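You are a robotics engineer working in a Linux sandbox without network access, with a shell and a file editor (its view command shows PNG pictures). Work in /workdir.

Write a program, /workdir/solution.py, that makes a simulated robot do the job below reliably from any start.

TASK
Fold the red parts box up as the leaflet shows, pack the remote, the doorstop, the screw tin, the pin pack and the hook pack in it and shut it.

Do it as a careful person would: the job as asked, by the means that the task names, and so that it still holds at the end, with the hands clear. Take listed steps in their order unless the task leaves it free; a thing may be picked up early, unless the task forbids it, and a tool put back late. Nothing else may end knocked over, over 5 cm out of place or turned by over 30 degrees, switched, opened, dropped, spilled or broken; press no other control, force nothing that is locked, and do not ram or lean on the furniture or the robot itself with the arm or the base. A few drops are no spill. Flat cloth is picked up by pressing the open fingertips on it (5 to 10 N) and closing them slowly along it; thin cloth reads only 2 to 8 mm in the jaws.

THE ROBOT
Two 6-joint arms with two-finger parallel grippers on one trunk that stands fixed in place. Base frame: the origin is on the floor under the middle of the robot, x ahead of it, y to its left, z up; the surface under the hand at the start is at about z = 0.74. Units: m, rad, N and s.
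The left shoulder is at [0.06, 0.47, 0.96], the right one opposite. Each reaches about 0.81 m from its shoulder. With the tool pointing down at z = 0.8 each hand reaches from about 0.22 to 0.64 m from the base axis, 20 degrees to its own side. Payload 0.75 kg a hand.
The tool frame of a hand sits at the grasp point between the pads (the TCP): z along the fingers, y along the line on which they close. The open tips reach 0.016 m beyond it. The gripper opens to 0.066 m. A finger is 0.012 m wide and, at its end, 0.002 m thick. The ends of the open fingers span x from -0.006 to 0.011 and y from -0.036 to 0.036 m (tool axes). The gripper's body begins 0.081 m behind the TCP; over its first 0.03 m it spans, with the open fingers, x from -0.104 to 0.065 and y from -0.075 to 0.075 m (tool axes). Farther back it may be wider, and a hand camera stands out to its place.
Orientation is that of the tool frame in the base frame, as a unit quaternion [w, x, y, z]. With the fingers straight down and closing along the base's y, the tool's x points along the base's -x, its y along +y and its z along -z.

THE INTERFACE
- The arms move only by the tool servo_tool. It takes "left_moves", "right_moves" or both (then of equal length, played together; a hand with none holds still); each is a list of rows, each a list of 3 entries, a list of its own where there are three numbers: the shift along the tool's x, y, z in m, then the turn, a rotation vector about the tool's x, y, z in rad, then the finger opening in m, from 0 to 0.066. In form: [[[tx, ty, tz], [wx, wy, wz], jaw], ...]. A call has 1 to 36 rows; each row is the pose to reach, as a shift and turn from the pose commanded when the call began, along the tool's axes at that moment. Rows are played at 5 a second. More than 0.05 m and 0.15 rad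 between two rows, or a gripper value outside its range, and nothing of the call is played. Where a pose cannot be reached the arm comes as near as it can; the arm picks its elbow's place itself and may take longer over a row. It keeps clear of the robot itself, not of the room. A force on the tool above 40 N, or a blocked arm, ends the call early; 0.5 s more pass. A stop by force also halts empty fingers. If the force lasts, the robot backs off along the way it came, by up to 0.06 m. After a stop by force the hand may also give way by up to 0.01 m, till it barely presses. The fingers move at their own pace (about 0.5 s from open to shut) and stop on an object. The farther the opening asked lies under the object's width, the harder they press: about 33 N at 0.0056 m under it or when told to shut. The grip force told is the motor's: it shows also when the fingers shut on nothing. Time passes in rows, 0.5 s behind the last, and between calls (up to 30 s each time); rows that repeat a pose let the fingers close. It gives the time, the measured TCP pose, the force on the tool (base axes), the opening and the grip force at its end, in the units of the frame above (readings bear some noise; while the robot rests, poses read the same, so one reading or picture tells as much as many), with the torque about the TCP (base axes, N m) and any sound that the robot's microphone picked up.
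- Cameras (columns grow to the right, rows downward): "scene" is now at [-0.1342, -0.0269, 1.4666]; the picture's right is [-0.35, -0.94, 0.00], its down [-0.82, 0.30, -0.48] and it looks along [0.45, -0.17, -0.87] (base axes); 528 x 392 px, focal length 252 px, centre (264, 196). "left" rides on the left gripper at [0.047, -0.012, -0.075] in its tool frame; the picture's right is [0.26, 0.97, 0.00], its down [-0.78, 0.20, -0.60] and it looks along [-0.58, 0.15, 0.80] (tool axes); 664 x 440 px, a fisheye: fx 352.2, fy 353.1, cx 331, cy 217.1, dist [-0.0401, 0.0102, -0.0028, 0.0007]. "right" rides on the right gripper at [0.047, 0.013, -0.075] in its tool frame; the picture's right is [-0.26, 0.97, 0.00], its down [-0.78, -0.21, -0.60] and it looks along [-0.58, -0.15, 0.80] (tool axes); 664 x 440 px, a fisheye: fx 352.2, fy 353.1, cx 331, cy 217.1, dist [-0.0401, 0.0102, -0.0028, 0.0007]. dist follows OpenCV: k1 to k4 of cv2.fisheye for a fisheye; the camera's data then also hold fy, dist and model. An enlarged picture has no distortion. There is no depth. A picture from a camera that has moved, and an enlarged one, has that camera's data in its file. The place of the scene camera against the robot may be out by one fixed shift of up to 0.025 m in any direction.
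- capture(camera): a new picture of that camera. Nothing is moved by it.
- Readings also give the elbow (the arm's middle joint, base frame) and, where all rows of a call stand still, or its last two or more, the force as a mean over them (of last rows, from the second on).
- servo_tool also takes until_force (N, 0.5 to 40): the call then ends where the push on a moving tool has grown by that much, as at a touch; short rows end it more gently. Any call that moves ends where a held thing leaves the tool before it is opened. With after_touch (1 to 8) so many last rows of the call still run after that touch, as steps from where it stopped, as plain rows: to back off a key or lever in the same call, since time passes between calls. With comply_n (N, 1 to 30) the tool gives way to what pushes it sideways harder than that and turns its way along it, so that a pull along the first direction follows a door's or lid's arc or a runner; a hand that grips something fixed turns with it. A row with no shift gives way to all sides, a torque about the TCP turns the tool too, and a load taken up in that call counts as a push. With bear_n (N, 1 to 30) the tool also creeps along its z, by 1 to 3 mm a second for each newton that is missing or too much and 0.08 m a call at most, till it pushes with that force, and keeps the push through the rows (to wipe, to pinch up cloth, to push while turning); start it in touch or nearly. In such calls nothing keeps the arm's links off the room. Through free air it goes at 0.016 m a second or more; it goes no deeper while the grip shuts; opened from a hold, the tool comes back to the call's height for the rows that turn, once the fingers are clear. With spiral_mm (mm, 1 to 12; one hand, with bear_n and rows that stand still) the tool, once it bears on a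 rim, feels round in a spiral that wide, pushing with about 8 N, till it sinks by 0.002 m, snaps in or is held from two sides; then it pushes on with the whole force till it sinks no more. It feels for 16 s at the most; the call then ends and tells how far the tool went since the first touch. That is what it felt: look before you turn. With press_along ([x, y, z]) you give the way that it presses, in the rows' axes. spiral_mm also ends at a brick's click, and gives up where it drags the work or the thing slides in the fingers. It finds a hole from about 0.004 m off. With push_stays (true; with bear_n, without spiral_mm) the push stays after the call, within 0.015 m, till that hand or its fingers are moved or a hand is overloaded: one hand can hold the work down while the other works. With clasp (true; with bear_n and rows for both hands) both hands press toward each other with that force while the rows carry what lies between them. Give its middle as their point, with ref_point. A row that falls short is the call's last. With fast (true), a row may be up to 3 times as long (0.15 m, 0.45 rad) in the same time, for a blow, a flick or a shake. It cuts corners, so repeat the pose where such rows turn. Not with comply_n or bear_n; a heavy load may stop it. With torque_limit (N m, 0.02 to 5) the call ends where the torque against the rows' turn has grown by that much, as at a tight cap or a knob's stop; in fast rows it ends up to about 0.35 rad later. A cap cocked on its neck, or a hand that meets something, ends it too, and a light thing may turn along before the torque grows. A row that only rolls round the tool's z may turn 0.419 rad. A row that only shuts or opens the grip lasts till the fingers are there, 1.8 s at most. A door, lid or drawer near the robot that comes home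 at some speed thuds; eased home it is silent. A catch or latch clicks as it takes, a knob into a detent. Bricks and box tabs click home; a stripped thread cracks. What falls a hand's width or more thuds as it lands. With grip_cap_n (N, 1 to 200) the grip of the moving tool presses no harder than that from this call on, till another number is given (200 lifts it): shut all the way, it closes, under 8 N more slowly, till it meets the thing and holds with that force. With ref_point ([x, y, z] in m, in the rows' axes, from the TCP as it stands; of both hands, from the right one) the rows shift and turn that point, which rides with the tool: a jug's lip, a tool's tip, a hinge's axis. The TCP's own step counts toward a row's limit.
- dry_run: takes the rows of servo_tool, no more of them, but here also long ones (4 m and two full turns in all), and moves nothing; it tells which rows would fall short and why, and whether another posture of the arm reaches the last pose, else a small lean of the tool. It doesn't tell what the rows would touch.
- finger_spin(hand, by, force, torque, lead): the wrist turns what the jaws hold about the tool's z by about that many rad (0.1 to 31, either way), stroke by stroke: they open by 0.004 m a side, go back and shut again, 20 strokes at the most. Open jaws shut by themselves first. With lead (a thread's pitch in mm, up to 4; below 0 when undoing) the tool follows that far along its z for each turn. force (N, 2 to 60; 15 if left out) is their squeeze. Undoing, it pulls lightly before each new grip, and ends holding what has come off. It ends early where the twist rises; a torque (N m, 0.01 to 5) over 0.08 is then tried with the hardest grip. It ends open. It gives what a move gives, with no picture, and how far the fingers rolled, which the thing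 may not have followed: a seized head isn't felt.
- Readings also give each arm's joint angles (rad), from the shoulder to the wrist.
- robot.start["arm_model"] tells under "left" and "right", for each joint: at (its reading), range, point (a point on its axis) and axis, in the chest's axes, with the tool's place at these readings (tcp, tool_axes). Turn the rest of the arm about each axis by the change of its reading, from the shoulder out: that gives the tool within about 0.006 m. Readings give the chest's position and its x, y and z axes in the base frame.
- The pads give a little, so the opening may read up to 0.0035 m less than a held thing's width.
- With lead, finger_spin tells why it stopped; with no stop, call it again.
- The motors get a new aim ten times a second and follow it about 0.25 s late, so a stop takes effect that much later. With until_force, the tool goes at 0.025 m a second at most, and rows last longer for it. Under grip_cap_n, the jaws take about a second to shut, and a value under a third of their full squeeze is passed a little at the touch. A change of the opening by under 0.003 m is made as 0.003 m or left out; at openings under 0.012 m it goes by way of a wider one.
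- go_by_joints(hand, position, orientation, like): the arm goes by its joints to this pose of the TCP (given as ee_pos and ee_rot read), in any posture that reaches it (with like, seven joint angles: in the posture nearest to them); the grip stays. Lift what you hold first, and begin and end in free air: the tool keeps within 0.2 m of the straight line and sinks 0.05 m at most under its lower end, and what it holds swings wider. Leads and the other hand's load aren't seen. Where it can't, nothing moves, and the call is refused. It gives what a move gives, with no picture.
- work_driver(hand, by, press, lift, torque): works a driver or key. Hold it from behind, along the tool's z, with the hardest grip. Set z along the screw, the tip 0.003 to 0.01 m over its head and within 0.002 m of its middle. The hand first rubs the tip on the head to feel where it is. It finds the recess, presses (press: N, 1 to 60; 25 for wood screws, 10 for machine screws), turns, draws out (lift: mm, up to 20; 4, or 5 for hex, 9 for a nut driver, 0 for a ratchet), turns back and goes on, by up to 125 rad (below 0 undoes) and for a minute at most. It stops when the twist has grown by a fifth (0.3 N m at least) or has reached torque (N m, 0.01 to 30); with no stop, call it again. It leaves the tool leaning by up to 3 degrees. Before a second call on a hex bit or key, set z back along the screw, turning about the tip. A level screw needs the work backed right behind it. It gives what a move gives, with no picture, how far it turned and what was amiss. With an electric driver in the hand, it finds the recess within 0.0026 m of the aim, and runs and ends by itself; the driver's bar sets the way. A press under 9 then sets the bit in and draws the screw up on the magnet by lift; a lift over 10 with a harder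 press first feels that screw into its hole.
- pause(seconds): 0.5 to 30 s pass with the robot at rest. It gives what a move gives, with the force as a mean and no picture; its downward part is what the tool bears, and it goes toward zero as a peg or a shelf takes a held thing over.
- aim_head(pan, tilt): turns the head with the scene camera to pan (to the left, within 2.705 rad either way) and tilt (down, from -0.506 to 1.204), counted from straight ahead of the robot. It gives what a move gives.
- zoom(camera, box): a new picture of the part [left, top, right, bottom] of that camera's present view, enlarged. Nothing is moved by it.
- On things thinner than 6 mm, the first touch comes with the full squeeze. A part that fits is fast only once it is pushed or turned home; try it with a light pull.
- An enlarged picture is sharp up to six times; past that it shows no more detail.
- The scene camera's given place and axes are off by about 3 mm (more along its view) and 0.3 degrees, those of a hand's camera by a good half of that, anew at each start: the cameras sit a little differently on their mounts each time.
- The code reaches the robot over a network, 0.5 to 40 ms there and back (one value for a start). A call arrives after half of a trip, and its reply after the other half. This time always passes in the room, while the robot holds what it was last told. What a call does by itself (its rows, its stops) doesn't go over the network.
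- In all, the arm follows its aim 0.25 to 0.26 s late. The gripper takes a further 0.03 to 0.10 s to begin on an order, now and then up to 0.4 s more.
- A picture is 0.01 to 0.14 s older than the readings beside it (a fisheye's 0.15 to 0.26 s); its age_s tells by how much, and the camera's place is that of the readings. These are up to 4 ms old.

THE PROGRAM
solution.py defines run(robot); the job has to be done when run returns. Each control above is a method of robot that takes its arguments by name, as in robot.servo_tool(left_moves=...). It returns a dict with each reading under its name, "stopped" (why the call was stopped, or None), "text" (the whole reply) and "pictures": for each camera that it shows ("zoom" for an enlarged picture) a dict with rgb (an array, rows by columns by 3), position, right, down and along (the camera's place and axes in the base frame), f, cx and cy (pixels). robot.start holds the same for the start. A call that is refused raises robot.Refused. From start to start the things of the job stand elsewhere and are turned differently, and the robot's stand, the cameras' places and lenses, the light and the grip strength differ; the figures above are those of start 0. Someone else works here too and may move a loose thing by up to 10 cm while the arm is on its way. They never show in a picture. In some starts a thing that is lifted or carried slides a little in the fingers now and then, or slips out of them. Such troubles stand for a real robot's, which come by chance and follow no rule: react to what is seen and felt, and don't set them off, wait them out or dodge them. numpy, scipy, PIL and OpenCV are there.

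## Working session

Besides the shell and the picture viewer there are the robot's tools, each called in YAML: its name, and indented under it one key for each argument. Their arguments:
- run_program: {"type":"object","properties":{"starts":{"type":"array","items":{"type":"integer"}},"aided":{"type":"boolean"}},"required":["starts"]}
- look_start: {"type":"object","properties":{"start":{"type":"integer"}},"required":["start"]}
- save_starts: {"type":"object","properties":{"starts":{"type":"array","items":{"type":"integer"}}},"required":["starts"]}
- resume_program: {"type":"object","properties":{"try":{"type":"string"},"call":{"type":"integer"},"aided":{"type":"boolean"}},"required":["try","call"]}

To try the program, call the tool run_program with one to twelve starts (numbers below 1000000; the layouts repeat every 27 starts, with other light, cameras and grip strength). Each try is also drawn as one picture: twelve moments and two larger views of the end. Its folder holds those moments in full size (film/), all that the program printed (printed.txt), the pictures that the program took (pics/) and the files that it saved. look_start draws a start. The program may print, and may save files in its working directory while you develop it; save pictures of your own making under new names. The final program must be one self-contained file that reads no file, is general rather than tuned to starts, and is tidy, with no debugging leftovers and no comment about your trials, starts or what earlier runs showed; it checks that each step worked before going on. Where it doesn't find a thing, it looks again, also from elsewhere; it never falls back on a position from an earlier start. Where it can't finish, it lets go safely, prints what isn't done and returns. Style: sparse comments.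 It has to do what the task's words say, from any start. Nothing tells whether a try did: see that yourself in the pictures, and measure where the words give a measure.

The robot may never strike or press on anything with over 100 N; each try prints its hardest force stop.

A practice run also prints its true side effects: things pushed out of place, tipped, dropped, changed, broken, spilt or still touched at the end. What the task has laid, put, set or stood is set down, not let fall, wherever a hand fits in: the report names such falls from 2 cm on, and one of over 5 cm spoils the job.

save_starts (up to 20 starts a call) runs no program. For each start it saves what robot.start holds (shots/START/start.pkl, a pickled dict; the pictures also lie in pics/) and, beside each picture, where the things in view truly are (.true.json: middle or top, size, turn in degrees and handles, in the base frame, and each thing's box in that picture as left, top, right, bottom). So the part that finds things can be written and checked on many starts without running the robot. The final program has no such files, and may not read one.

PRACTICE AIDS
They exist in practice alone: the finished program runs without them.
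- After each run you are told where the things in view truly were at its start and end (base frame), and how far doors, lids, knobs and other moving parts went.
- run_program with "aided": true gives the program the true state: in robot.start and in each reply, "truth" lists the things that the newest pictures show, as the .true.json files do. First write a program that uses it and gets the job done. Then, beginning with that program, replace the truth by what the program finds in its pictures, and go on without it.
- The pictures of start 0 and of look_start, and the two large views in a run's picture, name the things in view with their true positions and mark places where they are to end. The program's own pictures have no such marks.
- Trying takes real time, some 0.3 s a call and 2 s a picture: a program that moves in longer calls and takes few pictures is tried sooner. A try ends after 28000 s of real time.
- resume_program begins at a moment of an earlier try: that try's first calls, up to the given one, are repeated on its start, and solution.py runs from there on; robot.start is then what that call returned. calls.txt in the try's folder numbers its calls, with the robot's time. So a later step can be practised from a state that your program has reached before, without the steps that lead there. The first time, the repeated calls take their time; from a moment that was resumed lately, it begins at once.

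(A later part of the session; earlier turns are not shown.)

```bash
cd /workdir && ls && wc -l src/*.py dev/dbg.py && cat go.sh && cat src/10_geom.py src/20_arm.py
```

```text
__pycache__
dev
go.sh
last.sh
mont.py
pics
rect.py
rep.py
runs
shots
solution.py
src
src_v1
start0
sumry.py
  164 src/10_geom.py
  308 src/20_arm.py
  116 src/30_blank.py
   60 src/35_survey.py
   55 src/40_box.py
  170 src/42_track.py
  131 src/44_items.py
  280 src/50_fold.py
   92 src/60_front.py
  225 src/65_pack.py
  130 src/70_lid.py
  155 src/80_job.py
  105 dev/dbg.py
 1991 total
#!/bin/bash
cd /workdir; cat src/*.py dev/dbg.py dev/$1.py > solution.py; python3 -m py_compile solution.py
import contextlib
import itertools
import re

import cv2
import numpy as np
from scipy import ndimage
from scipy.spatial.transform import Rotation

TABLE = 0.74
OPEN = 0.066
TIP = 0.016
GAP = 0.002
PAD_SLOPE = np.tan(np.radians(5.5))
EX, EY, EZ = np.eye(3)
inv = np.linalg.inv
norm = np.linalg.norm


class Failed(Exception):
    pass


class Stopped(Failed):
    pass


def skew(a):
    return np.array([[0, -a[2], a[1]], [a[2], 0, -a[0]], [-a[1], a[0], 0]])


def rotvec(v):
    a = norm(v)
    if a < 1e-12:
        return np.eye(3)
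    k = skew(np.asarray(v) / a)
    return np.eye(3) + np.sin(a) * k + (1 - np.cos(a)) * k @ k


def logrot(R):
    return Rotation.from_matrix(R).as_rotvec()


def turn(axis, degrees):
    return rotvec(np.asarray(axis, float) * np.radians(degrees))


def pose(p=(0, 0, 0), R=np.eye(3)):
    M = np.eye(4)
    M[:3, :3] = R
    M[:3, 3] = p
    return M


def about(point, axis, degrees):
    R = turn(axis, degrees)
    return pose(point - R @ point, R)


def apply(M, X):
    return np.asarray(X) @ M[:3, :3].T + M[:3, 3]


def unit(v):
    return np.asarray(v, float) / norm(v)


def axes(z, y):
    z = unit(z)
    y = unit(y - z * np.dot(y, z))
    return np.c_[np.cross(y, z), y, z]


def flat_pose(x, y, yaw):
    return pose([x, y, TABLE], rotvec([0, 0, yaw]))


def yaw_of(M):
    return np.arctan2(M[1, 0], M[0, 0])


def cosd(a):
    return np.cos(np.radians(a))


def sind(a):
    return np.sin(np.radians(a))


def wrap(a, period=2 * np.pi):
    return (a + period / 2) % period - period / 2


def fit(off, x, soft, steps=4):
    """Gauss-Newton on off(x) = (residuals, prior terms); residuals beyond soft count less."""
    x = np.array(x, float)
    for _ in range(steps):
        r, prior = off(x)
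        both = np.r_[r, prior]
        J = np.array([np.concatenate(off(x + d)) - both for d in np.eye(len(x)) * 1e-5]).T / 1e-5
        weight = np.r_[1 / (1 + (r / soft) ** 2), np.ones(len(prior))]
        information = J.T @ (J * weight[:, None])
        x -= np.linalg.solve(information + 1e-6 * np.eye(len(x)), J.T @ (weight * both))
    return x, off(x)[0], information


DOWN = axes(-EZ, EY)


class View:
    """A picture with its camera."""

    def __init__(self, pic):
        self.rgb = pic['rgb']
        U, _, V = np.linalg.svd(np.c_[pic['right'], pic['down'], pic['along']])
        self.M = pose(pic['position'], U @ V)
        self.f = np.array([pic['f'], pic.get('fy', pic['f'])])
        self.c = np.array([pic['cx'], pic['cy']])
        self.k = pic['dist'] if pic.get('model') == 'fisheye' else None
        f = self.rgb.astype(np.float32)
        self.lum = f.mean(2)
        self.red = cv2.GaussianBlur(f[..., 0] - (f[..., 1] + f[..., 2]) / 2, (0, 0), 0.7)
        f = cv2.GaussianBlur(f, (0, 0), 0.6)
        self.tint = (f[..., 0] - f[..., 1]) / (f[..., 0] + f[..., 1] + 15)
        dark = (self.tint < 0.2) & (f[..., 0] < 0.55 * np.percentile(f[..., 0], 75))
        self.dark = ndimage.maximum_filter(ndimage.minimum_filter(dark, 5), 11).astype(np.float32)

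    def bend(self, t):
        k, t2 = self.k, t * t
        return t * (1 + t2 * (k[0] + t2 * (k[1] + t2 * (k[2] + t2 * k[3]))))

    def project(self, X, M=None):
        M = self.M if M is None else M
        d = (X - M[:3, 3]) @ M[:3, :3]
        if self.k is None:
            s = 1 / np.maximum(d[..., 2], 1e-3)
        else:
            r = np.maximum(np.hypot(d[..., 0], d[..., 1]), 1e-9)
            s = self.bend(np.minimum(np.arctan2(r, d[..., 2]), 1.6)) / r
        return d[..., :2] * s[..., None] * self.f + self.c

    def rays(self, uv):
        m = (np.asarray(uv, float) - self.c) / self.f
        r = np.maximum(norm(m, axis=-1, keepdims=True), 1e-9)
        t = np.arctan(r) if self.k is None else r
        for _ in range(0 if self.k is None else 6):
            t = t + r - self.bend(t)
        return np.concatenate([m / r * np.sin(t), np.cos(t)], -1) @ self.M[:3, :3].T

    def on_plane(self, uv, z):
        d = self.rays(uv)
        return self.M[:3, 3] + d * (z - self.M[2, 3]) / d[..., 2:]

    def holds(self, uv, margin=0):
        h, w = self.lum.shape
        return (uv[..., 0] > margin) & (uv[..., 0] < w - margin) & (uv[..., 1] > margin) & (uv[..., 1] < h - margin)

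    def warp(self, X):
        uv = self.project(X).astype(np.float32)
        return cv2.remap(self.rgb, uv[..., 0] - 0.5, uv[..., 1] - 0.5, cv2.INTER_LINEAR), self.holds(uv, 1)


def sample(image, uv):
    return ndimage.map_coordinates(image, [uv[..., 1] - 0.5, uv[..., 0] - 0.5], order=1, mode='nearest')


JOINTS = [0, 1, 3, 4, 5, 6]
STRAIGHT, WRIST_STRAIGHT = 0.3, 0.15
BODY_FRONT = 0.232
STIFFNESS = np.array([50, 265, 227, 60, 70, 20])
NO_PUSH = np.zeros(6)
# Joint offsets, tool shift and turn, base shift and turn, sag under gravity.
ERROR_SPREAD = np.array([.02, .015, .015, .04, .04, .03] + [.003] * 3 + [.015] * 3 + [.01] * 3 + [.006] * 3
                        + [.03, .03, .12, .12])


def finger_outline():
    """Points on the outline of the open fingers, with the way along it and the way out."""
    rows = []
    for side in (-1, 1):
        for back in np.arange(0.002, 0.023, 0.002):
            y = side * (0.0325 + back * PAD_SLOPE)
            rows.append([[-0.0005 - 0.35 * back, y, TIP - back], [0.35, -side * PAD_SLOPE, 1], -EX])
            rows.append([[0.009 + 0.32 * back, y, TIP - back], [-0.32, -side * PAD_SLOPE, 1], EX])
        rows += [[[x, side * 0.0326, 0.015], EX, EZ] for x in np.arange(0, 0.007, 0.001)]
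    return np.array(rows).transpose(1, 0, 2)


def across_edge(view, M, X, along, out):
    """Pixels of edge points and their outward normals in the picture."""
    uv = view.project(X, M)
    d = view.project(X + 1e-3 * along, M) - uv
    n = np.c_[d[:, 1], -d[:, 0]] / (norm(d, axis=1)[:, None] + 1e-9)
    return uv, n * np.sign(((view.project(X + 1e-3 * out, M) - uv) * n).sum(1))[:, None]


def mount_error(view):
    """How far a hand's camera sits from its given place, from the open fingers in its picture."""
    X, along, out = finger_outline()
    lum, shift = cv2.GaussianBlur(view.lum, (0, 0), 0.7), np.zeros(3)
    for reach in (16, 10, 6, 4, 3):
        uv, n = across_edge(view, pose(shift) @ view.mount, X, along, out)
        s = np.arange(-reach - 1, reach + 1.1, 0.25)
        line = sample(lum, uv[:, None] + s[None, :, None] * n[:, None])
        rise = line[:, 8:] - line[:, :-8]
        contrast = rise / (line[:, :-8] + 30)
        rise[abs(np.arange(rise.shape[1]) - contrast.argmax(1)[:, None]) > 6] = 0
        found, good = uv + s[rise.argmax(1) + 4, None] * n, contrast.max(1) > 0.25
        shift, left, _ = fit(lambda x: (((view.project(X, pose(x) @ view.mount) - found) * n).sum(1)[good], x / 0.001),
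                             shift, reach / 5, 2)
    return shift if (abs(left) < 0.8).sum() > 0.7 * len(X) else None


class Arm:
    """Kinematics of one arm, with the errors of its readings and the lag of its soft joints."""

    def __init__(self, name, start):
        m = start['arm_model'][name]
        chest = np.array(start['chest position'])
        self.name = name
        self.at = np.array(m['at'])[JOINTS]
        self.points = np.array(m['point'])[JOINTS] + chest
        self.axes = np.array([unit(m['axis'][j]) for j in JOINTS])
        self.limits = np.array(m['range'])[JOINTS]
        self.cross = [(skew(a), skew(a) @ skew(a)) for a in self.axes]
        U, _, V = np.linalg.svd(np.array(m['tool_axes']).T)
        self.home = pose(np.array(m['tcp']) + chest, U @ V)
        self.error = np.zeros(len(ERROR_SPREAD))
        self.lag = np.array([[0, .0022], [.045, .012], [.026, .008], [.03, .003], [.035, .003], [0, .003]])
        self.lag_notes = []
        self.mount_errors = []
        self.slide = np.zeros(6)
        self.trim = np.zeros(6)
        self.read(start)
        self.jaw = min(max(self.width, 0), OPEN)
        self.restart()

    def read(self, reply):
        self.q = np.array(reply[self.name + '_joint angles'])[JOINTS]
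        w, x, y, z = reply[self.name + '_ee_rot']
        self.reading = pose(reply[self.name + '_ee_pos'], Rotation.from_quat([x, y, z, w]).as_matrix())
        M, J, _, _ = self.chain(self.q)
        off = np.r_[self.reading[:3, 3] - M[:3, 3], 0.1 * logrot(self.reading[:3, :3] @ M[:3, :3].T)]
        J[3:] *= 0.1
        self.q = self.q + np.linalg.solve(J.T @ J + 0.03 * np.eye(6), J.T @ off)
        self.width = reply[self.name + '_grip_width']
        self.squeeze = reply[self.name + '_finger_force']
        self.force = np.array(reply[self.name + '_ft_force'])
        self.torque = np.array(reply[self.name + '_wrist_torque'])

    def restart(self):
        self.command = self.aim(self.q, np.zeros(6))
        self.q_goal = self.q.copy()
        self.goal = self.where()
        self.push = NO_PUSH

    def chain(self, q):
        R, p = np.eye(3), np.zeros(3)
        A, P = np.empty((6, 3)), np.empty((6, 3))
        for j, d in enumerate(q - self.at):
            A[j], P[j] = R @ self.axes[j], R @ self.points[j] + p
            R = R @ (np.eye(3) + np.sin(d) * self.cross[j][0] + (1 - np.cos(d)) * self.cross[j][1])
            p = P[j] - R @ self.points[j]
        M = pose(p, R) @ self.home
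        return M, np.r_[np.cross(A, M[:3, 3] - P).T, A.T], A, P

    def levers(self, q):
        M, _, A, P = self.chain(q)
        d = M[:3, 3] - 0.12 * M[:3, 2] - P
        d[1] = 0.7 * d[1] + 0.6 * (P[2] - P[1])
        return (A[:, 1] * d[:, 0] - A[:, 0] * d[:, 1]) * [0, 1, 1, 1, 1, 0]

    def true_pose(self, q, error=None, levers=None):
        e = self.error if error is None else error
        levers = self.levers(q) if levers is None else levers
        M = self.chain(q + e[:6] + np.r_[0, e[18:], 0] * levers)[0] @ pose(e[6:9], rotvec(e[9:12]))
        R = rotvec(e[15:18])
        return pose(e[12:15] + self.points[1] - R @ self.points[1], R) @ M

    def where(self):
        return self.true_pose(self.q)

    def camera(self, view):
        return pose(np.median(self.mount_errors or [np.zeros(3)], axis=0)) @ view.mount

    def solve(self, M, q):
        """Joint readings at which the tool truly is at M, and by how much that falls short."""
        for _ in range(40):
            F = self.true_pose(q)
            off = np.r_[M[:3, 3] - F[:3, 3], 0.3 * logrot(M[:3, :3] @ F[:3, :3].T)]
            miss = norm(off)
            if miss < 5e-5:
                break
            J = self.chain(q + self.error[:6])[1]
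            J[3:] *= 0.3
            step = np.linalg.solve(J.T @ J + (1e-6 + 0.02 * miss ** 2) * np.eye(6), J.T @ off)
            q = np.clip(q + step * min(1, 0.4 / abs(step).max()), self.limits[:, 0], self.limits[:, 1])
        return q, miss

    def posture(self, way):
        """Joints in which to begin a way of poses, and its ease: below zero where it cannot be followed."""
        d = way[0][:3, 3] - self.points[0]
        q = np.array([np.arctan2(d[1], d[0]) * self.axes[0, 2], 0.6, 1.5, 0, 1, 0])
        R = self.chain(q)[0][:3, :3].T @ way[0][:3, :3]
        q[5] = np.arctan2(R[1, 0] - R[0, 1], R[0, 0] + R[1, 1]) * np.sign(self.axes[5] @ self.home[:3, 2])
        first, ease = None, 1
        for M in way[:1] + [M for A, B in zip(way, way[1:]) for M in between(A, B, 0.04, 0.2)]:
            q, miss = self.solve(M, q)
            first = q if first is None else first
            room = np.minimum(q - self.limits[:, 0], self.limits[:, 1] - q).min()
            tips = apply(self.chain(q)[0], [[0, y, TIP] for y in (-OPEN / 2, OPEN / 2)])
            if tips[:, 2].min() < TABLE + 0.03:
                room = min(room, 20 * (tips[:, 0].min() - BODY_FRONT))
            ease = min(ease, room, q[2] - STRAIGHT, abs(q[4]) - WRIST_STRAIGHT) if miss < 0.001 else min(ease, -0.1 - miss)
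            if ease < -0.1:
                break
        return first, ease

    def aim(self, q, slide, push=NO_PUSH):
        """The command that brings the joints to q while the tool pushes with a force and a torque."""
        bent = self.chain(q)[1].T @ push / STIFFNESS
        return self.chain(q - self.lag[:, 0] * self.levers(q) + self.lag[:, 1] * slide + self.trim + bent)[0]

    def note_lag(self):
        """Refit gravity sag and friction from where a free move came to rest."""
        X = np.c_[self.levers(self.q_goal), -self.slide]
        self.lag_notes.append((X, self.q - self.q_goal - self.trim + (X * self.lag).sum(1), self.lag.copy()))
        X, y, lags = map(np.array, zip(*self.lag_notes))
        weight = 0.004 / np.array([0.015, 0.003])
        for j in range(6):
            A = np.r_[X[:, j], np.diag(weight)]
            self.lag[j] = np.linalg.lstsq(A, np.r_[y[:, j], weight * lags[0, j]], rcond=None)[0]


def between(A, B, step, twist, least=1):
    d = logrot(A[:3, :3].T @ B[:3, :3])
    n = max(1, int(np.ceil(max(norm(B[:3, 3] - A[:3, 3]) / step, norm(d) / twist, least) - 1e-6)))
    return [pose(A[:3, 3] + (B[:3, 3] - A[:3, 3]) * k / n, A[:3, :3] @ rotvec(d * k / n)) for k in range(1, n + 1)]


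class Rig:
    """The robot, moved in true poses."""

    def __init__(self, robot):
        self.robot = robot
        self.left, self.right = self.arms = [Arm(name, robot.start) for name in ('left', 'right')]
        self.scene_shift = np.eye(4)
        self.clicks = 0

    def ask(self, call, **arguments):
        try:
            reply = getattr(self.robot, call)(**arguments)
        except self.robot.Refused as why:
            raise Stopped(str(why))
        self.reply, self.clock = reply, reply['clock']  # dbg
        self.clicks += str(reply.get('heard')).count('click')
        for arm in self.arms:
            arm.read(reply)
        return reply

    def travel(self, arm, M, q):
        """Free move by the joints to M, in the posture nearest to q."""
        q, miss = arm.solve(M, q)
        if miss > 0.002:
            raise Stopped('a pose is out of reach')
        arm.slide, arm.trim = np.clip((q - arm.q) / 0.02, -1, 1), np.zeros(6)
        aim = arm.aim(q, arm.slide)
        x, y, z, w = Rotation.from_matrix(aim[:3, :3]).as_quat()
        why = self.ask('go_by_joints', hand=arm.name, position=aim[:3, 3].tolist(), orientation=[w, x, y, z],
                       like=np.insert(q, 2, 0).tolist())['stopped']
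        arm.command, arm.goal, arm.q_goal, arm.push = aim, M, q, NO_PUSH
        if why:
            self.give_up(why)

    def give_up(self, why):
        for arm in self.arms:
            arm.restart()
        raise Stopped(why)

    def plan(self, arm, way, step, twist):
        rows, A, jaw, q, slide, push = [], arm.goal, arm.jaw, arm.q_goal, arm.slide, arm.push
        for item in way:
            B, to_jaw, to_push = (*item, NO_PUSH)[:3] if isinstance(item, tuple) else (item, jaw, NO_PUSH)
            line = between(A, B, step, twist, norm(to_push[:3] - push[:3]) / 7)
            for k, M in enumerate(line):
                q_next, miss = arm.solve(M, q)
                if miss > 0.004:
                    raise Stopped('a pose is out of reach')
                slide = np.clip(slide * 0.985 + (q_next - q) / 0.003, -1, 1)
                q, t = q_next, (k + 1) / len(line)
                now = push + (to_push - push) * t
                rows.append((arm.aim(q, slide, now), np.clip(jaw + (to_jaw - jaw) * t, 0, OPEN), M, q, slide, now))
            A, jaw, push = B, to_jaw, to_push
        return rows

    def play(self, plans, carrying=False, **options):
        """Send the planned rows. Card that slides out of the fingers stops a call; the rest is then sent again."""
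        while any(plans.values()):
            moves = {}
            for arm, rows in plans.items():
                steps = [(inv(arm.command) @ row[0], row[1]) for row in rows[:36]]
                moves[arm.name + '_moves'] = [[S[:3, 3].tolist(), logrot(S[:3, :3]).tolist(), float(jaw)] for S, jaw in steps]
            why = self.ask('servo_tool', **moves, **options)['stopped']
            for arm, rows in plans.items():
                arm.command, arm.jaw, arm.goal, arm.q_goal, arm.slide, arm.push = rows[:36][-1]
            if not why:
                plans = {arm: rows[36:] for arm, rows in plans.items()}
            elif carrying or 'left the tool' not in why:
                self.give_up(why)
            else:
                for arm in self.arms:
                    arm.command = arm.aim(arm.q, np.zeros(6))
                    if arm not in plans and arm.push.any():
                        self.move(arm, [(arm.goal, arm.jaw, arm.push)] * 2)
                k = int(re.search(r'row (\d+)', why).group(1)) - 1
                n = max(len(between(arm.command, rows[k][0], 0.015, 0.08)) for arm, rows in plans.items())
                plans = {arm: [(M, *rows[k][1:]) for M in between(arm.command, rows[k][0], 1, 1, n)] + rows[k + 1:]
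                         for arm, rows in plans.items()}

    def move(self, arm, way, step=0.015, twist=0.08, **options):
        """Lead the tool through poses or (pose, opening, push) tuples."""
        self.play({arm: self.plan(arm, way, step, twist)}, **options)

    def move_both(self, left_way, right_way):
        """Lead both tools through ways of equal length, one row a step."""
        self.play({arm: self.plan(arm, way, 1, 1) for arm, way in zip(self.arms, (left_way, right_way))})

    def pause(self, seconds):
        self.ask('pause', seconds=seconds)

    def settle(self, arm, within=0.001, tries=3):
        """In free air: trim the aim until the tool rests at its goal."""
        for _ in range(tries):
            if norm(apply(arm.where(), EZ * TIP) - apply(arm.goal, EZ * TIP)) < within:
                return
            off = arm.q_goal - arm.q
            arm.trim = np.clip(arm.trim + 0.8 * off, -0.02, 0.02)
            arm.slide = np.clip(arm.slide + off / 0.003, -1, 1)
            self.move(arm, [arm.goal])

    def hand_view(self, arm):
        view = View(self.robot.capture(camera=arm.name)['pictures'][arm.name])
        view.arm, view.q = arm, arm.q.copy()
        view.mount = inv(arm.chain(arm.q)[0]) @ view.M
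        if arm.width > OPEN - 0.0005 and len(arm.mount_errors) < 9:
            arm.mount_errors += [e for e in [mount_error(view)] if e is not None]
        view.M = arm.where() @ arm.camera(view)
        return view

    def aim_head(self, X):
        d = X - self.robot.start['pictures']['scene']['position']
        self.ask('aim_head', pan=float(np.arctan2(d[1], d[0])), tilt=float(np.arctan2(-d[2], norm(d[:2]))))
        return self.scene_view()

    def scene_view(self):
        self.wide = View(self.robot.capture(camera='scene')['pictures']['scene'])
        self.wide.M = self.scene_shift @ self.wide.M
        self.wide.given = inv(self.scene_shift) @ self.wide.M
        return self.wide

    def zoom(self, X, margin=4):
        """Enlarged scene picture that holds the points X."""
        uv = self.wide.project(np.asarray(X), self.scene_shift @ self.wide.given)
        h, w = self.wide.lum.shape
        half = min(max(np.max(np.ptp(uv, axis=0) / [w, h]) / 2 + margin / w, 1 / 12), 0.5) * np.array([w, h])
        middle = np.clip((uv.min(0) + uv.max(0)) / 2, half, [w, h] - half)
        reply = self.robot.zoom(camera='scene', box=[int(round(v)) for v in (*(middle - half), *(middle + half))])
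        self.last = reply  # dbg
        view = View(reply['pictures']['zoom'])
        view.arm, view.given = None, view.M
        view.M = self.scene_shift @ view.M
        return view
```

```bash
cd /workdir && cat src/40_box.py src/42_track.py src/44_items.py
```

```text
def mirrored(points):
    return points + [(-x, y) for x, y in points[::-1]]


def panel_table():
    """name: parent, a point of its crease, the way from there to its free edge, its corners; all as it lies flat."""
    table = {
        'floor': (None, (0, 0), (0, 1), mirrored([(SIDE, FRONT), (SIDE, -FRONT)])),
        'front': ('floor', (0, FRONT), (0, 1), mirrored([(0.1025, RIM), (0.1025, FRONT)])),
        'top': ('front', (0, RIM), (0, 1), mirrored([(0.099, INNER), (0.099, RIM)])),
        'inner': ('top', (0, INNER), (0, 1), mirrored(HALF_OUTLINE[:5] + [(0.099, INNER)])),
        'back': ('floor', (0, -FRONT), (0, -1), mirrored([(0.1025, -FRONT), (0.1025, -RIM)])),
        'lid': ('back', (0, -RIM), (0, -1), mirrored([(0.0975, -RIM), (0.0975, -FLAP)])),
        'flap': ('lid', (0, -FLAP), (0, -1), mirrored([(0.0924, -FLAP), (0.0804, -FLAP_END)]))}
    ear = [(0.105, EAR_HINGE), (0.105, EAR_END), (0.1425, EAR_END), (0.1527, 0.129), (0.1527, EAR_HINGE)]
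    side = [(SIDE, 0.089), (SIDE + WALL, 0.089), (SIDE + WALL, -0.089), (SIDE, -0.089)]
    wing = HALF_OUTLINE[18:26]
    for name, s in (('near', -1), ('far', 1)):
        table[name] = ('floor', (s * SIDE, 0), (s, 0), [(s * x, y) for x, y in side][::s])
        table[name + ' wing'] = ('lid', (s * WING, -0.248), (s, 0), [(s * x, y) for x, y in wing][::s])
        for end, e in (('front', 1), ('back', -1)):
            table[f'{name} {end} ear'] = (name, (s * 0.128, e * EAR_HINGE), (0, e),
                                          [(s * x, e * y) for x, y in ear][::s * e])
    return {name: (parent, np.array([*at, CARD / 2]), np.array([*out, 0.]), np.array(corners))
            for name, (parent, at, out, corners) in table.items()}


PANELS = panel_table()


class Box:
    """Pose of the floor and angles of the creases, in degrees."""

    def __init__(self, B):
        self.B = B
        self.angle = dict.fromkeys(PANELS, 0.)
        self.fixed = set()

    def but(self, B, angles):
        other = Box(B)
        other.angle, other.fixed = {**self.angle, **angles}, self.fixed
        return other

    def frames(self):
        frames = {None: self.B}
        for name, (parent, at, out, _) in PANELS.items():
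            frames[name] = frames[parent] @ about(at, np.cross(out, EZ), self.angle[name])
        return frames

    def crease(self, name):
        """Frame on a crease: x along it, y toward the unfolded panel, z off the parent's inner face."""
        parent, at, out, _ = PANELS[name]
        return self.frames()[parent] @ pose(at, np.c_[np.cross(out, EZ), out, EZ])


NAMES = list(PANELS)
CHART_CORNER = np.array([-0.2, -0.4])


def chart_panels():
    """Which panel lies at each square millimetre of the flat blank."""
    chart = np.full((400, 650), 255, np.uint8)
    for k, name in enumerate(NAMES):
        corners = (PANELS[name][3] - CHART_CORNER)[:, ::-1] * 8000 - 4
        cv2.fillPoly(chart, [np.round(corners).astype(np.int32)], k, shift=3)
    return chart


CHART = chart_panels()


def panel_at(xy):
    i = np.clip(np.nan_to_num((xy - CHART_CORNER) * 1000), 0, np.array(CHART.shape) - 1).astype(int)
    return CHART[i[..., 0], i[..., 1]]


def panel_edges():
    """Points round every panel but the floor: place, way out, panel, and whether the edge is cut or a crease."""
    parts = []
    for k, name in list(enumerate(NAMES))[1:]:
        X, out = edge_points(PANELS[name][3])
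        kin = [j for j, other in enumerate(NAMES) if other == PANELS[name][0] or PANELS[other][0] == name]
        parts.append((X, out, np.full(len(X), k), ~np.isin(panel_at((X + 0.002 * out)[:, :2]), kin)))
    return map(np.concatenate, zip(*parts))


RIM_AT, RIM_OUT, RIM_PANEL, RIM_CUT = panel_edges()


def family(name):
    return [name] + [kin for child in NAMES if PANELS[child][0] == name for kin in family(child)]


def placed_edges(box, eye, i):
    """The edge points i on the faces that the eye sees: place, way along, way out."""
    frames = box.frames()
    F = np.array([frames[name] for name in NAMES])[RIM_PANEL[i]]
    X = (F[:, :3, :3] @ RIM_AT[i, :, None])[..., 0] + F[:, :3, 3]
    out, normal = (F[:, :3, :3] @ RIM_OUT[i, :, None])[..., 0], F[:, :3, 2]
    behind = ((eye - X) * normal).sum(1, keepdims=True) < 0
    return X - CARD * normal * behind, np.cross(out, normal), out


def card_along(box, eye, X):
    """For each panel, how far past the points X the rays from the eye meet it."""
    frames, reach = box.frames(), norm(X - eye, axis=1)
    past = np.full((len(NAMES), len(X)), np.inf)
    for k, name in enumerate(NAMES):
        back = inv(frames[name])
        e, d = apply(back, eye), (X - eye) @ back[:3, :3].T
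        t = (CARD / 2 - e[2]) / (d[:, 2] + 1e-12)
        past[k] = np.where(panel_at(e[:2] + t[:, None] * d[:, :2]) == k, (t - 1) * reach, np.inf)
    return past


def red_edges(box, eye, names):
    """The edge points of these panels at which the eye sees the red end."""
    i = np.flatnonzero(np.isin(RIM_PANEL, [NAMES.index(name) for name in names]))
    X, along, out = placed_edges(box, eye, i)
    ray = (X - eye) / norm(X - eye, axis=1, keepdims=True)
    aside = np.cross(along, ray)
    aside *= np.sign((aside * out).sum(1, keepdims=True)) / (norm(aside, axis=1, keepdims=True) + 1e-9)
    inner, outer = np.split(card_along(box, eye, np.r_[X - 0.004 * out, X + 0.004 * aside]), 2, axis=1)
    inner[RIM_PANEL[i], np.arange(len(i))] = np.inf
    shows_cut = RIM_CUT[i] & ((out * ray).sum(1) < -0.35) & (outer.min(0) > 0.008)
    return i[(inner.min(0) > 0) & (np.isinf(outer.min(0)) | shows_cut)]


def tint_drop(view, uv, n, reach):
    """How much the red falls off across edges, at steps of half a pixel along their normals."""
    s = np.arange(-reach - 1.5, reach + 1.6, 0.5)
    tint = sample(view.tint, uv[:, None] + s[None, :, None] * n[:, None])
    return s[3:-3], (tint[:, :-6] - tint[:, 6:]) * (tint[:, :-6] > 0.25)


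def edge_support(view, box, names):
    """For each red edge point that should be in sight, how clearly it shows."""
    eye = view.M[:3, 3]
    uv, n = across_edge(view, view.M, *placed_edges(box, eye, red_edges(box, eye, names)))
    support = np.clip(tint_drop(view, uv, n, 1)[1].max(1) / 0.2, 0, 1)
    return support[view.holds(uv, 4) & ((sample(view.dark, uv) < 0.5) | (support > 0.5))]


def moved(B, x):
    return flat_pose(*(B[:2, 3] + x[:2]), yaw_of(B) + x[2])


def search_box(view, box, names):
    """Move the box to where these panels' edges match the picture best."""
    eye = view.M[:3, 3]
    i = red_edges(box, eye, names)
    X, along, out = placed_edges(box, eye, i[::len(i) // 200 + 1])
    n, local, start = across_edge(view, view.M, X, along, out)[1], apply(inv(box.B), X), box.B[:2, 3]
    for span, step, twists in ((0.12, 0.01, np.arange(-30, 31, 3)), (0.015, 0.003, np.arange(-4, 4.1, 1))):
        blur = 0.6 * step * view.f[0] / norm(box.B[:3, 3] - eye)
        slopes = np.dstack(np.gradient(cv2.GaussianBlur(np.clip(view.tint, 0.2, 0.4), (0, 0), blur))[::-1])
        slopes = np.pad(slopes, ((1, 1), (1, 1), (0, 0)))
        shifts = np.mgrid[-span:span + 1e-6:step, -span:span + 1e-6:step, :1].reshape(3, -1).T
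        scores = []
        for twist in np.radians(twists):
            uv = view.project(apply(moved(box.B, [0, 0, twist]), local) + shifts[:, None])
            u, v = np.moveaxis(np.clip(uv + 1, 0, np.array(slopes.shape[1::-1]) - 1).astype(int), -1, 0)
            scores.append(-(slopes[v, u] * n).sum((1, 2)) * (1 - norm(box.B[:2, 3] + shifts[:, :2] - start, axis=1)))
        a, b = np.unravel_index(np.argmax(scores), np.shape(scores))
        box.B = moved(box.B, [*shifts[b, :2], np.radians(twists[a])])


def refine_box(view, box, names, free, reaches):
    """Fit the box's pose and the free creases' angles to the edges of these panels."""
    eye = view.M[:3, 3]
    for reach in reaches:
        i = red_edges(box, eye, names)
        uv, n = across_edge(view, view.M, *placed_edges(box, eye, i))
        s, drop = tint_drop(view, uv, n, reach)
        near = np.clip(drop, 0, None) ** 4 * (abs(s - s[(drop - 0.01 * abs(s)).argmax(1), None]) < 1.6)
        good = (drop.max(1) > 0.1) & view.holds(uv, 4)
        found = (uv + n * (near @ s / (near.sum(1) + 1e-12))[:, None])[good]

        def changed(x):
            return box.but(moved(box.B, x), {name: box.angle[name] + 100 * d for name, d in zip(free, x[3:])})

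        def off(x):
            return ((view.project(placed_edges(changed(x), eye, i[good])[0]) - found) * n[good]).sum(1), np.r_[15 * x[:3], 60 * x[3:]]
        best = changed(fit(off, np.zeros(3 + len(free)), 0.2 * reach + 0.3, 2)[0])
        box.B, box.angle = best.B, best.angle


def read_box(view, box, unknown):
    """Update the box from a picture; unknown gives the range of the creases that have been worked on.
    Returns the share of its edges that show where they should."""
    if box.angle['back'] + box.angle['lid'] > 75 or 'lid' in unknown:
        view.tint[ndimage.binary_fill_holes(view.tint > 0.3) & ndimage.binary_dilation(view.tint < 0.3, iterations=2)
                  & ndimage.binary_erosion(ndimage.binary_fill_holes(view.tint > 0.3), iterations=2)] = 0.5
    unsure = {kin for name in unknown for kin in family(name)}
    known = [name for name in NAMES if name not in unsure]
    free = [name for name in NAMES if abs(box.angle[name]) > 15 and name not in box.fixed]
    search_box(view, box, known)
    refine_box(view, box, known, [name for name in free if name in known], (5, 3))
    if unknown:
        ranges = [np.arange(least, most + 1., 6 if name == 'back' and 'lid' in unknown else 2) for name, (least, most) in unknown.items()]
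        box.angle = max((box.but(box.B, dict(zip(unknown, angles))) for angles in itertools.product(*ranges)),
                        key=lambda state: (edge_support(view, state, unsure) - 0.35).sum()).angle
    refine_box(view, box, NAMES, sorted({*free, *unknown}), (3, 2))
    box.angle.update({name: np.clip(box.angle[name], *limits) for name, limits in unknown.items()})
    support = edge_support(view, box, NAMES)
    return support.sum() / max(len(support), 150)


def locate(rig, box, unknown={}, held=()):
    """Look where the box is now, and how the creases in unknown stand; those in held have not changed."""
    for margin in (0.03, 0.14):
        states = [box.but(box.B, dict(zip(unknown, angles))) for angles in itertools.product(*(np.linspace(*r, 4) for r in unknown.values()))]
        X = np.concatenate([placed_edges(state, box.B[:3, 3], np.arange(0, len(RIM_AT), 9))[0] for state in states])
        view = rig.zoom(np.concatenate([X + step for step in ring(margin, 0, 4)]))
        found = box.but(box.B, {})
        found.fixed = box.fixed | set(held)
        note(rig, found, unknown)  # dbg
        share = read_box(view, found, unknown)
        print('   locate', round(share, 2), astr(found), '| T', tstr(rig.last))  # dbg
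        if share > 0.7:
            box.B, box.angle = found.B, found.angle
            return
    raise Stopped('the box is not to be seen')


# Length, width and height; a thing's frame lies under its middle, with x along its length.
SIZES = {'remote': (0.14, 0.04, 0.019), 'doorstop': (0.09, 0.036, 0.022), 'screw tin': (0.05, 0.05, 0.021),
         'pin pack': (0.06, 0.04, 0.02), 'hook pack': (0.066, 0.042, 0.021)}
HUES = {'doorstop': (13, 35), 'pin pack': (37, 68), 'hook pack': (85, 170)}
ROUNDING = {'remote': 0.003, 'hook pack': 0.002}
CLEAR_ENOUGH = {'remote': 0.75, 'doorstop': 0.62, 'screw tin': 0.8, 'pin pack': 0.5, 'hook pack': 0.58}
SHELF = np.array([[x, y, TABLE] for x in (0.22, 0.78) for y in (-0.18, 0.42)])


def ring(radius, z, n=24):
    a = np.linspace(0, 2 * np.pi, n, endpoint=False)
    return np.c_[radius * np.cos(a), radius * np.sin(a), np.full(n, z)]


def corners_of(name):
    """The corners of what shows in a thing's own colour."""
    length, width, height = SIZES[name]
    if name == 'screw tin':
        return ring(width / 2 - 0.0005, height)
    profile = [(-0.5, 0), (-0.5, 1), (0.5, 1), (0.5, 0)]
    if name == 'doorstop':
        profile[1:2] = [(-0.5, 0.1), (0.3, 1)]
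    V = np.array([[x * length, y * width, z * height] for x, z in profile for y in (-0.5, 0.5)])
    inward = np.sign([0, 0, height / 2] - V) * ROUNDING.get(name, 0)
    return np.concatenate([V + inward * (1 - keep) for keep in np.eye(3)])


def balanced(view):
    """The picture with the table as plain white, and its hue and saturation."""
    rgb = cv2.GaussianBlur(view.rgb.astype(np.float32), (0, 0), 0.7) + 3
    grey = (np.ptp(rgb, axis=2) < 0.33 * rgb.max(2))
    grey &= rgb.sum(2) >= 0.7 * np.percentile(rgb.sum(2)[grey], 85)
    rgb /= np.median(rgb[grey], axis=0)
    return rgb, *np.moveaxis(cv2.cvtColor(rgb, cv2.COLOR_RGB2HSV), 2, 0)[:2]


def likeness(view, name):
    """A picture that rises by one or more where the thing's colour begins."""
    rgb, hue, saturation = balanced(view)
    if name in HUES:
        return np.clip((saturation - 0.1) / 0.12, 0, 1) * (hue > HUES[name][0]) * (hue < HUES[name][1])
    if name == 'remote':
        return np.clip(-np.log(rgb.max(2)) / 0.4, 0, None) * np.clip((0.55 - saturation) / 0.15, 0, 1)
    return np.clip(np.log(rgb.min(2)) / 0.1 + 1, -4, None)


def silhouette(name, M, eye, n=48):
    """Points round a thing as the eye sees it, and the level ways out from them. The red card tints the packs' sides."""
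    V = apply(M, corners_of(name))
    V = V[V[:, 2] > TABLE + 0.012] if 'pack' in name and M[2, 3] > TABLE + CARD / 2 else V
    flat = (V - eye)[:, :2] / (eye[2] - V[:, 2:])
    hull = cv2.convexHull(flat.astype(np.float32), returnPoints=False)[:, 0]
    a, b = hull, np.roll(hull, -1)
    side = flat[b] - flat[a]
    ends = np.cumsum(norm(side, axis=1))
    s = (np.arange(n) + 0.5) * ends[-1] / n
    k = np.searchsorted(ends, s)
    length = norm(side[k], axis=1, keepdims=True)
    return V[b[k]] + (V[a[k]] - V[b[k]]) * (ends[k] - s)[:, None] / length, np.cross(np.c_[side[k] / length, s * 0], EZ)


def match_thing(view, image, name, places, yaws, depths):
    """For each place: how well the thing's outline shows there, and at which yaw."""
    scores, middle = [], places.mean(0)
    for yaw in yaws:
        X, out = silhouette(name, pose(middle, rotvec([0, 0, yaw])), view.M[:3, 3])
        X = X + (places - middle)[:, None]
        steps = [sample(image, view.project(X - d * out)) - sample(image, view.project(X + d * out)) for d in depths]
        scores.append(np.clip(steps, -0.3, 1).mean((0, 2)))
    return np.max(scores, 0), np.asarray(yaws)[np.argmax(scores, 0)]


def yaw_steps(name):
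    return np.radians(np.arange(0, {'screw tin': 1, 'doorstop': 360}.get(name, 180), 10))


def square(middle, span, step):
    return middle + np.mgrid[-span:span + 1e-6:step, -span:span + 1e-6:step, :1].reshape(3, -1).T


def fit_thing(view, name, M, span, yaws):
    """The thing's pose within span of M, and the share of its outline that shows."""
    image, p = likeness(view, name), M[:3, 3]
    for span, step, depths, twist in ((span, 0.003, [0.004], 5), (0.004, 0.001, [0.001, 0.002, 0.003], 1.5),
                                      (0.001, 0.0005, [0.001, 0.002, 0.003], 0)):
        places = square(p, span, step)
        scores, found = match_thing(view, image, name, places, yaws, depths)
        p, yaw = places[scores.argmax()], found[scores.argmax()]
        yaws = yaw + np.radians(twist / 2) * np.arange(-2, 3)[:1 if name == 'screw tin' else 5]
    return pose(p, rotvec([0, 0, yaw])), match_thing(view, image, name, p[None], [yaw], [0.003])[0][0]


def thing_guesses(view, name, region):
    """The likeliest poses of a thing within a level rectangle."""
    image = likeness(view, name)
    places = table_grid(0.004, region[0, 2], *np.c_[region.min(0), region.max(0)][:2]).reshape(-1, 3)
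    around = [view.project(places + step + EZ * SIZES[name][2] * 0.8) for step in ring(0.015, 0, 8)]
    places = places[(sample(image, np.array(around)) > 0.7).mean(0) > 0.2]
    if not len(places):
        return
    scores, yaws = match_thing(view, image, name, places, yaw_steps(name), [0.004])
    for _ in range(3):
        k = scores.argmax()
        if scores[k] > 0.35:
            yield pose(places[k], rotvec([0, 0, yaws[k]]))
        scores[norm(places - places[k], axis=1) < 0.04] = 0


def on_card(box, p):
    return panel_at(apply(inv(box.B), p)[:2]) in [NAMES.index(name) for name in ('floor', 'back', 'lid')]


def find_thing(rig, box, name, views, last=None):
    """The pose of a thing, if a close look confirms it where it was last or where one of the views suggests."""
    def guesses():
        yield from [last] if last is not None else []
        for view, region in views:
            yield from sorted(thing_guesses(view, name, region), key=lambda M: -fit_thing(view, name, M, 0.003, [yaw_of(M)])[1])

    best = (CLEAR_ENOUGH[name], None)
    for guess in guesses():
        guess = pose([*guess[:2, 3], TABLE + CARD * on_card(box, guess[:3, 3])], guess[:3, :3])
        view = rig.zoom(apply(guess, corners_of(name)), 8)
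        M, score = fit_thing(view, name, guess, 0.009, yaw_steps(name))
        best = max(best, (score, M), key=lambda o: o[0])
        if score > 0.87:
            break
    print('   found', name, round(best[0], 2), None if best[1] is None else (np.round(best[1][:3, 3], 3), round(np.degrees(yaw_of(best[1])))))  # dbg
    return best[1]
```

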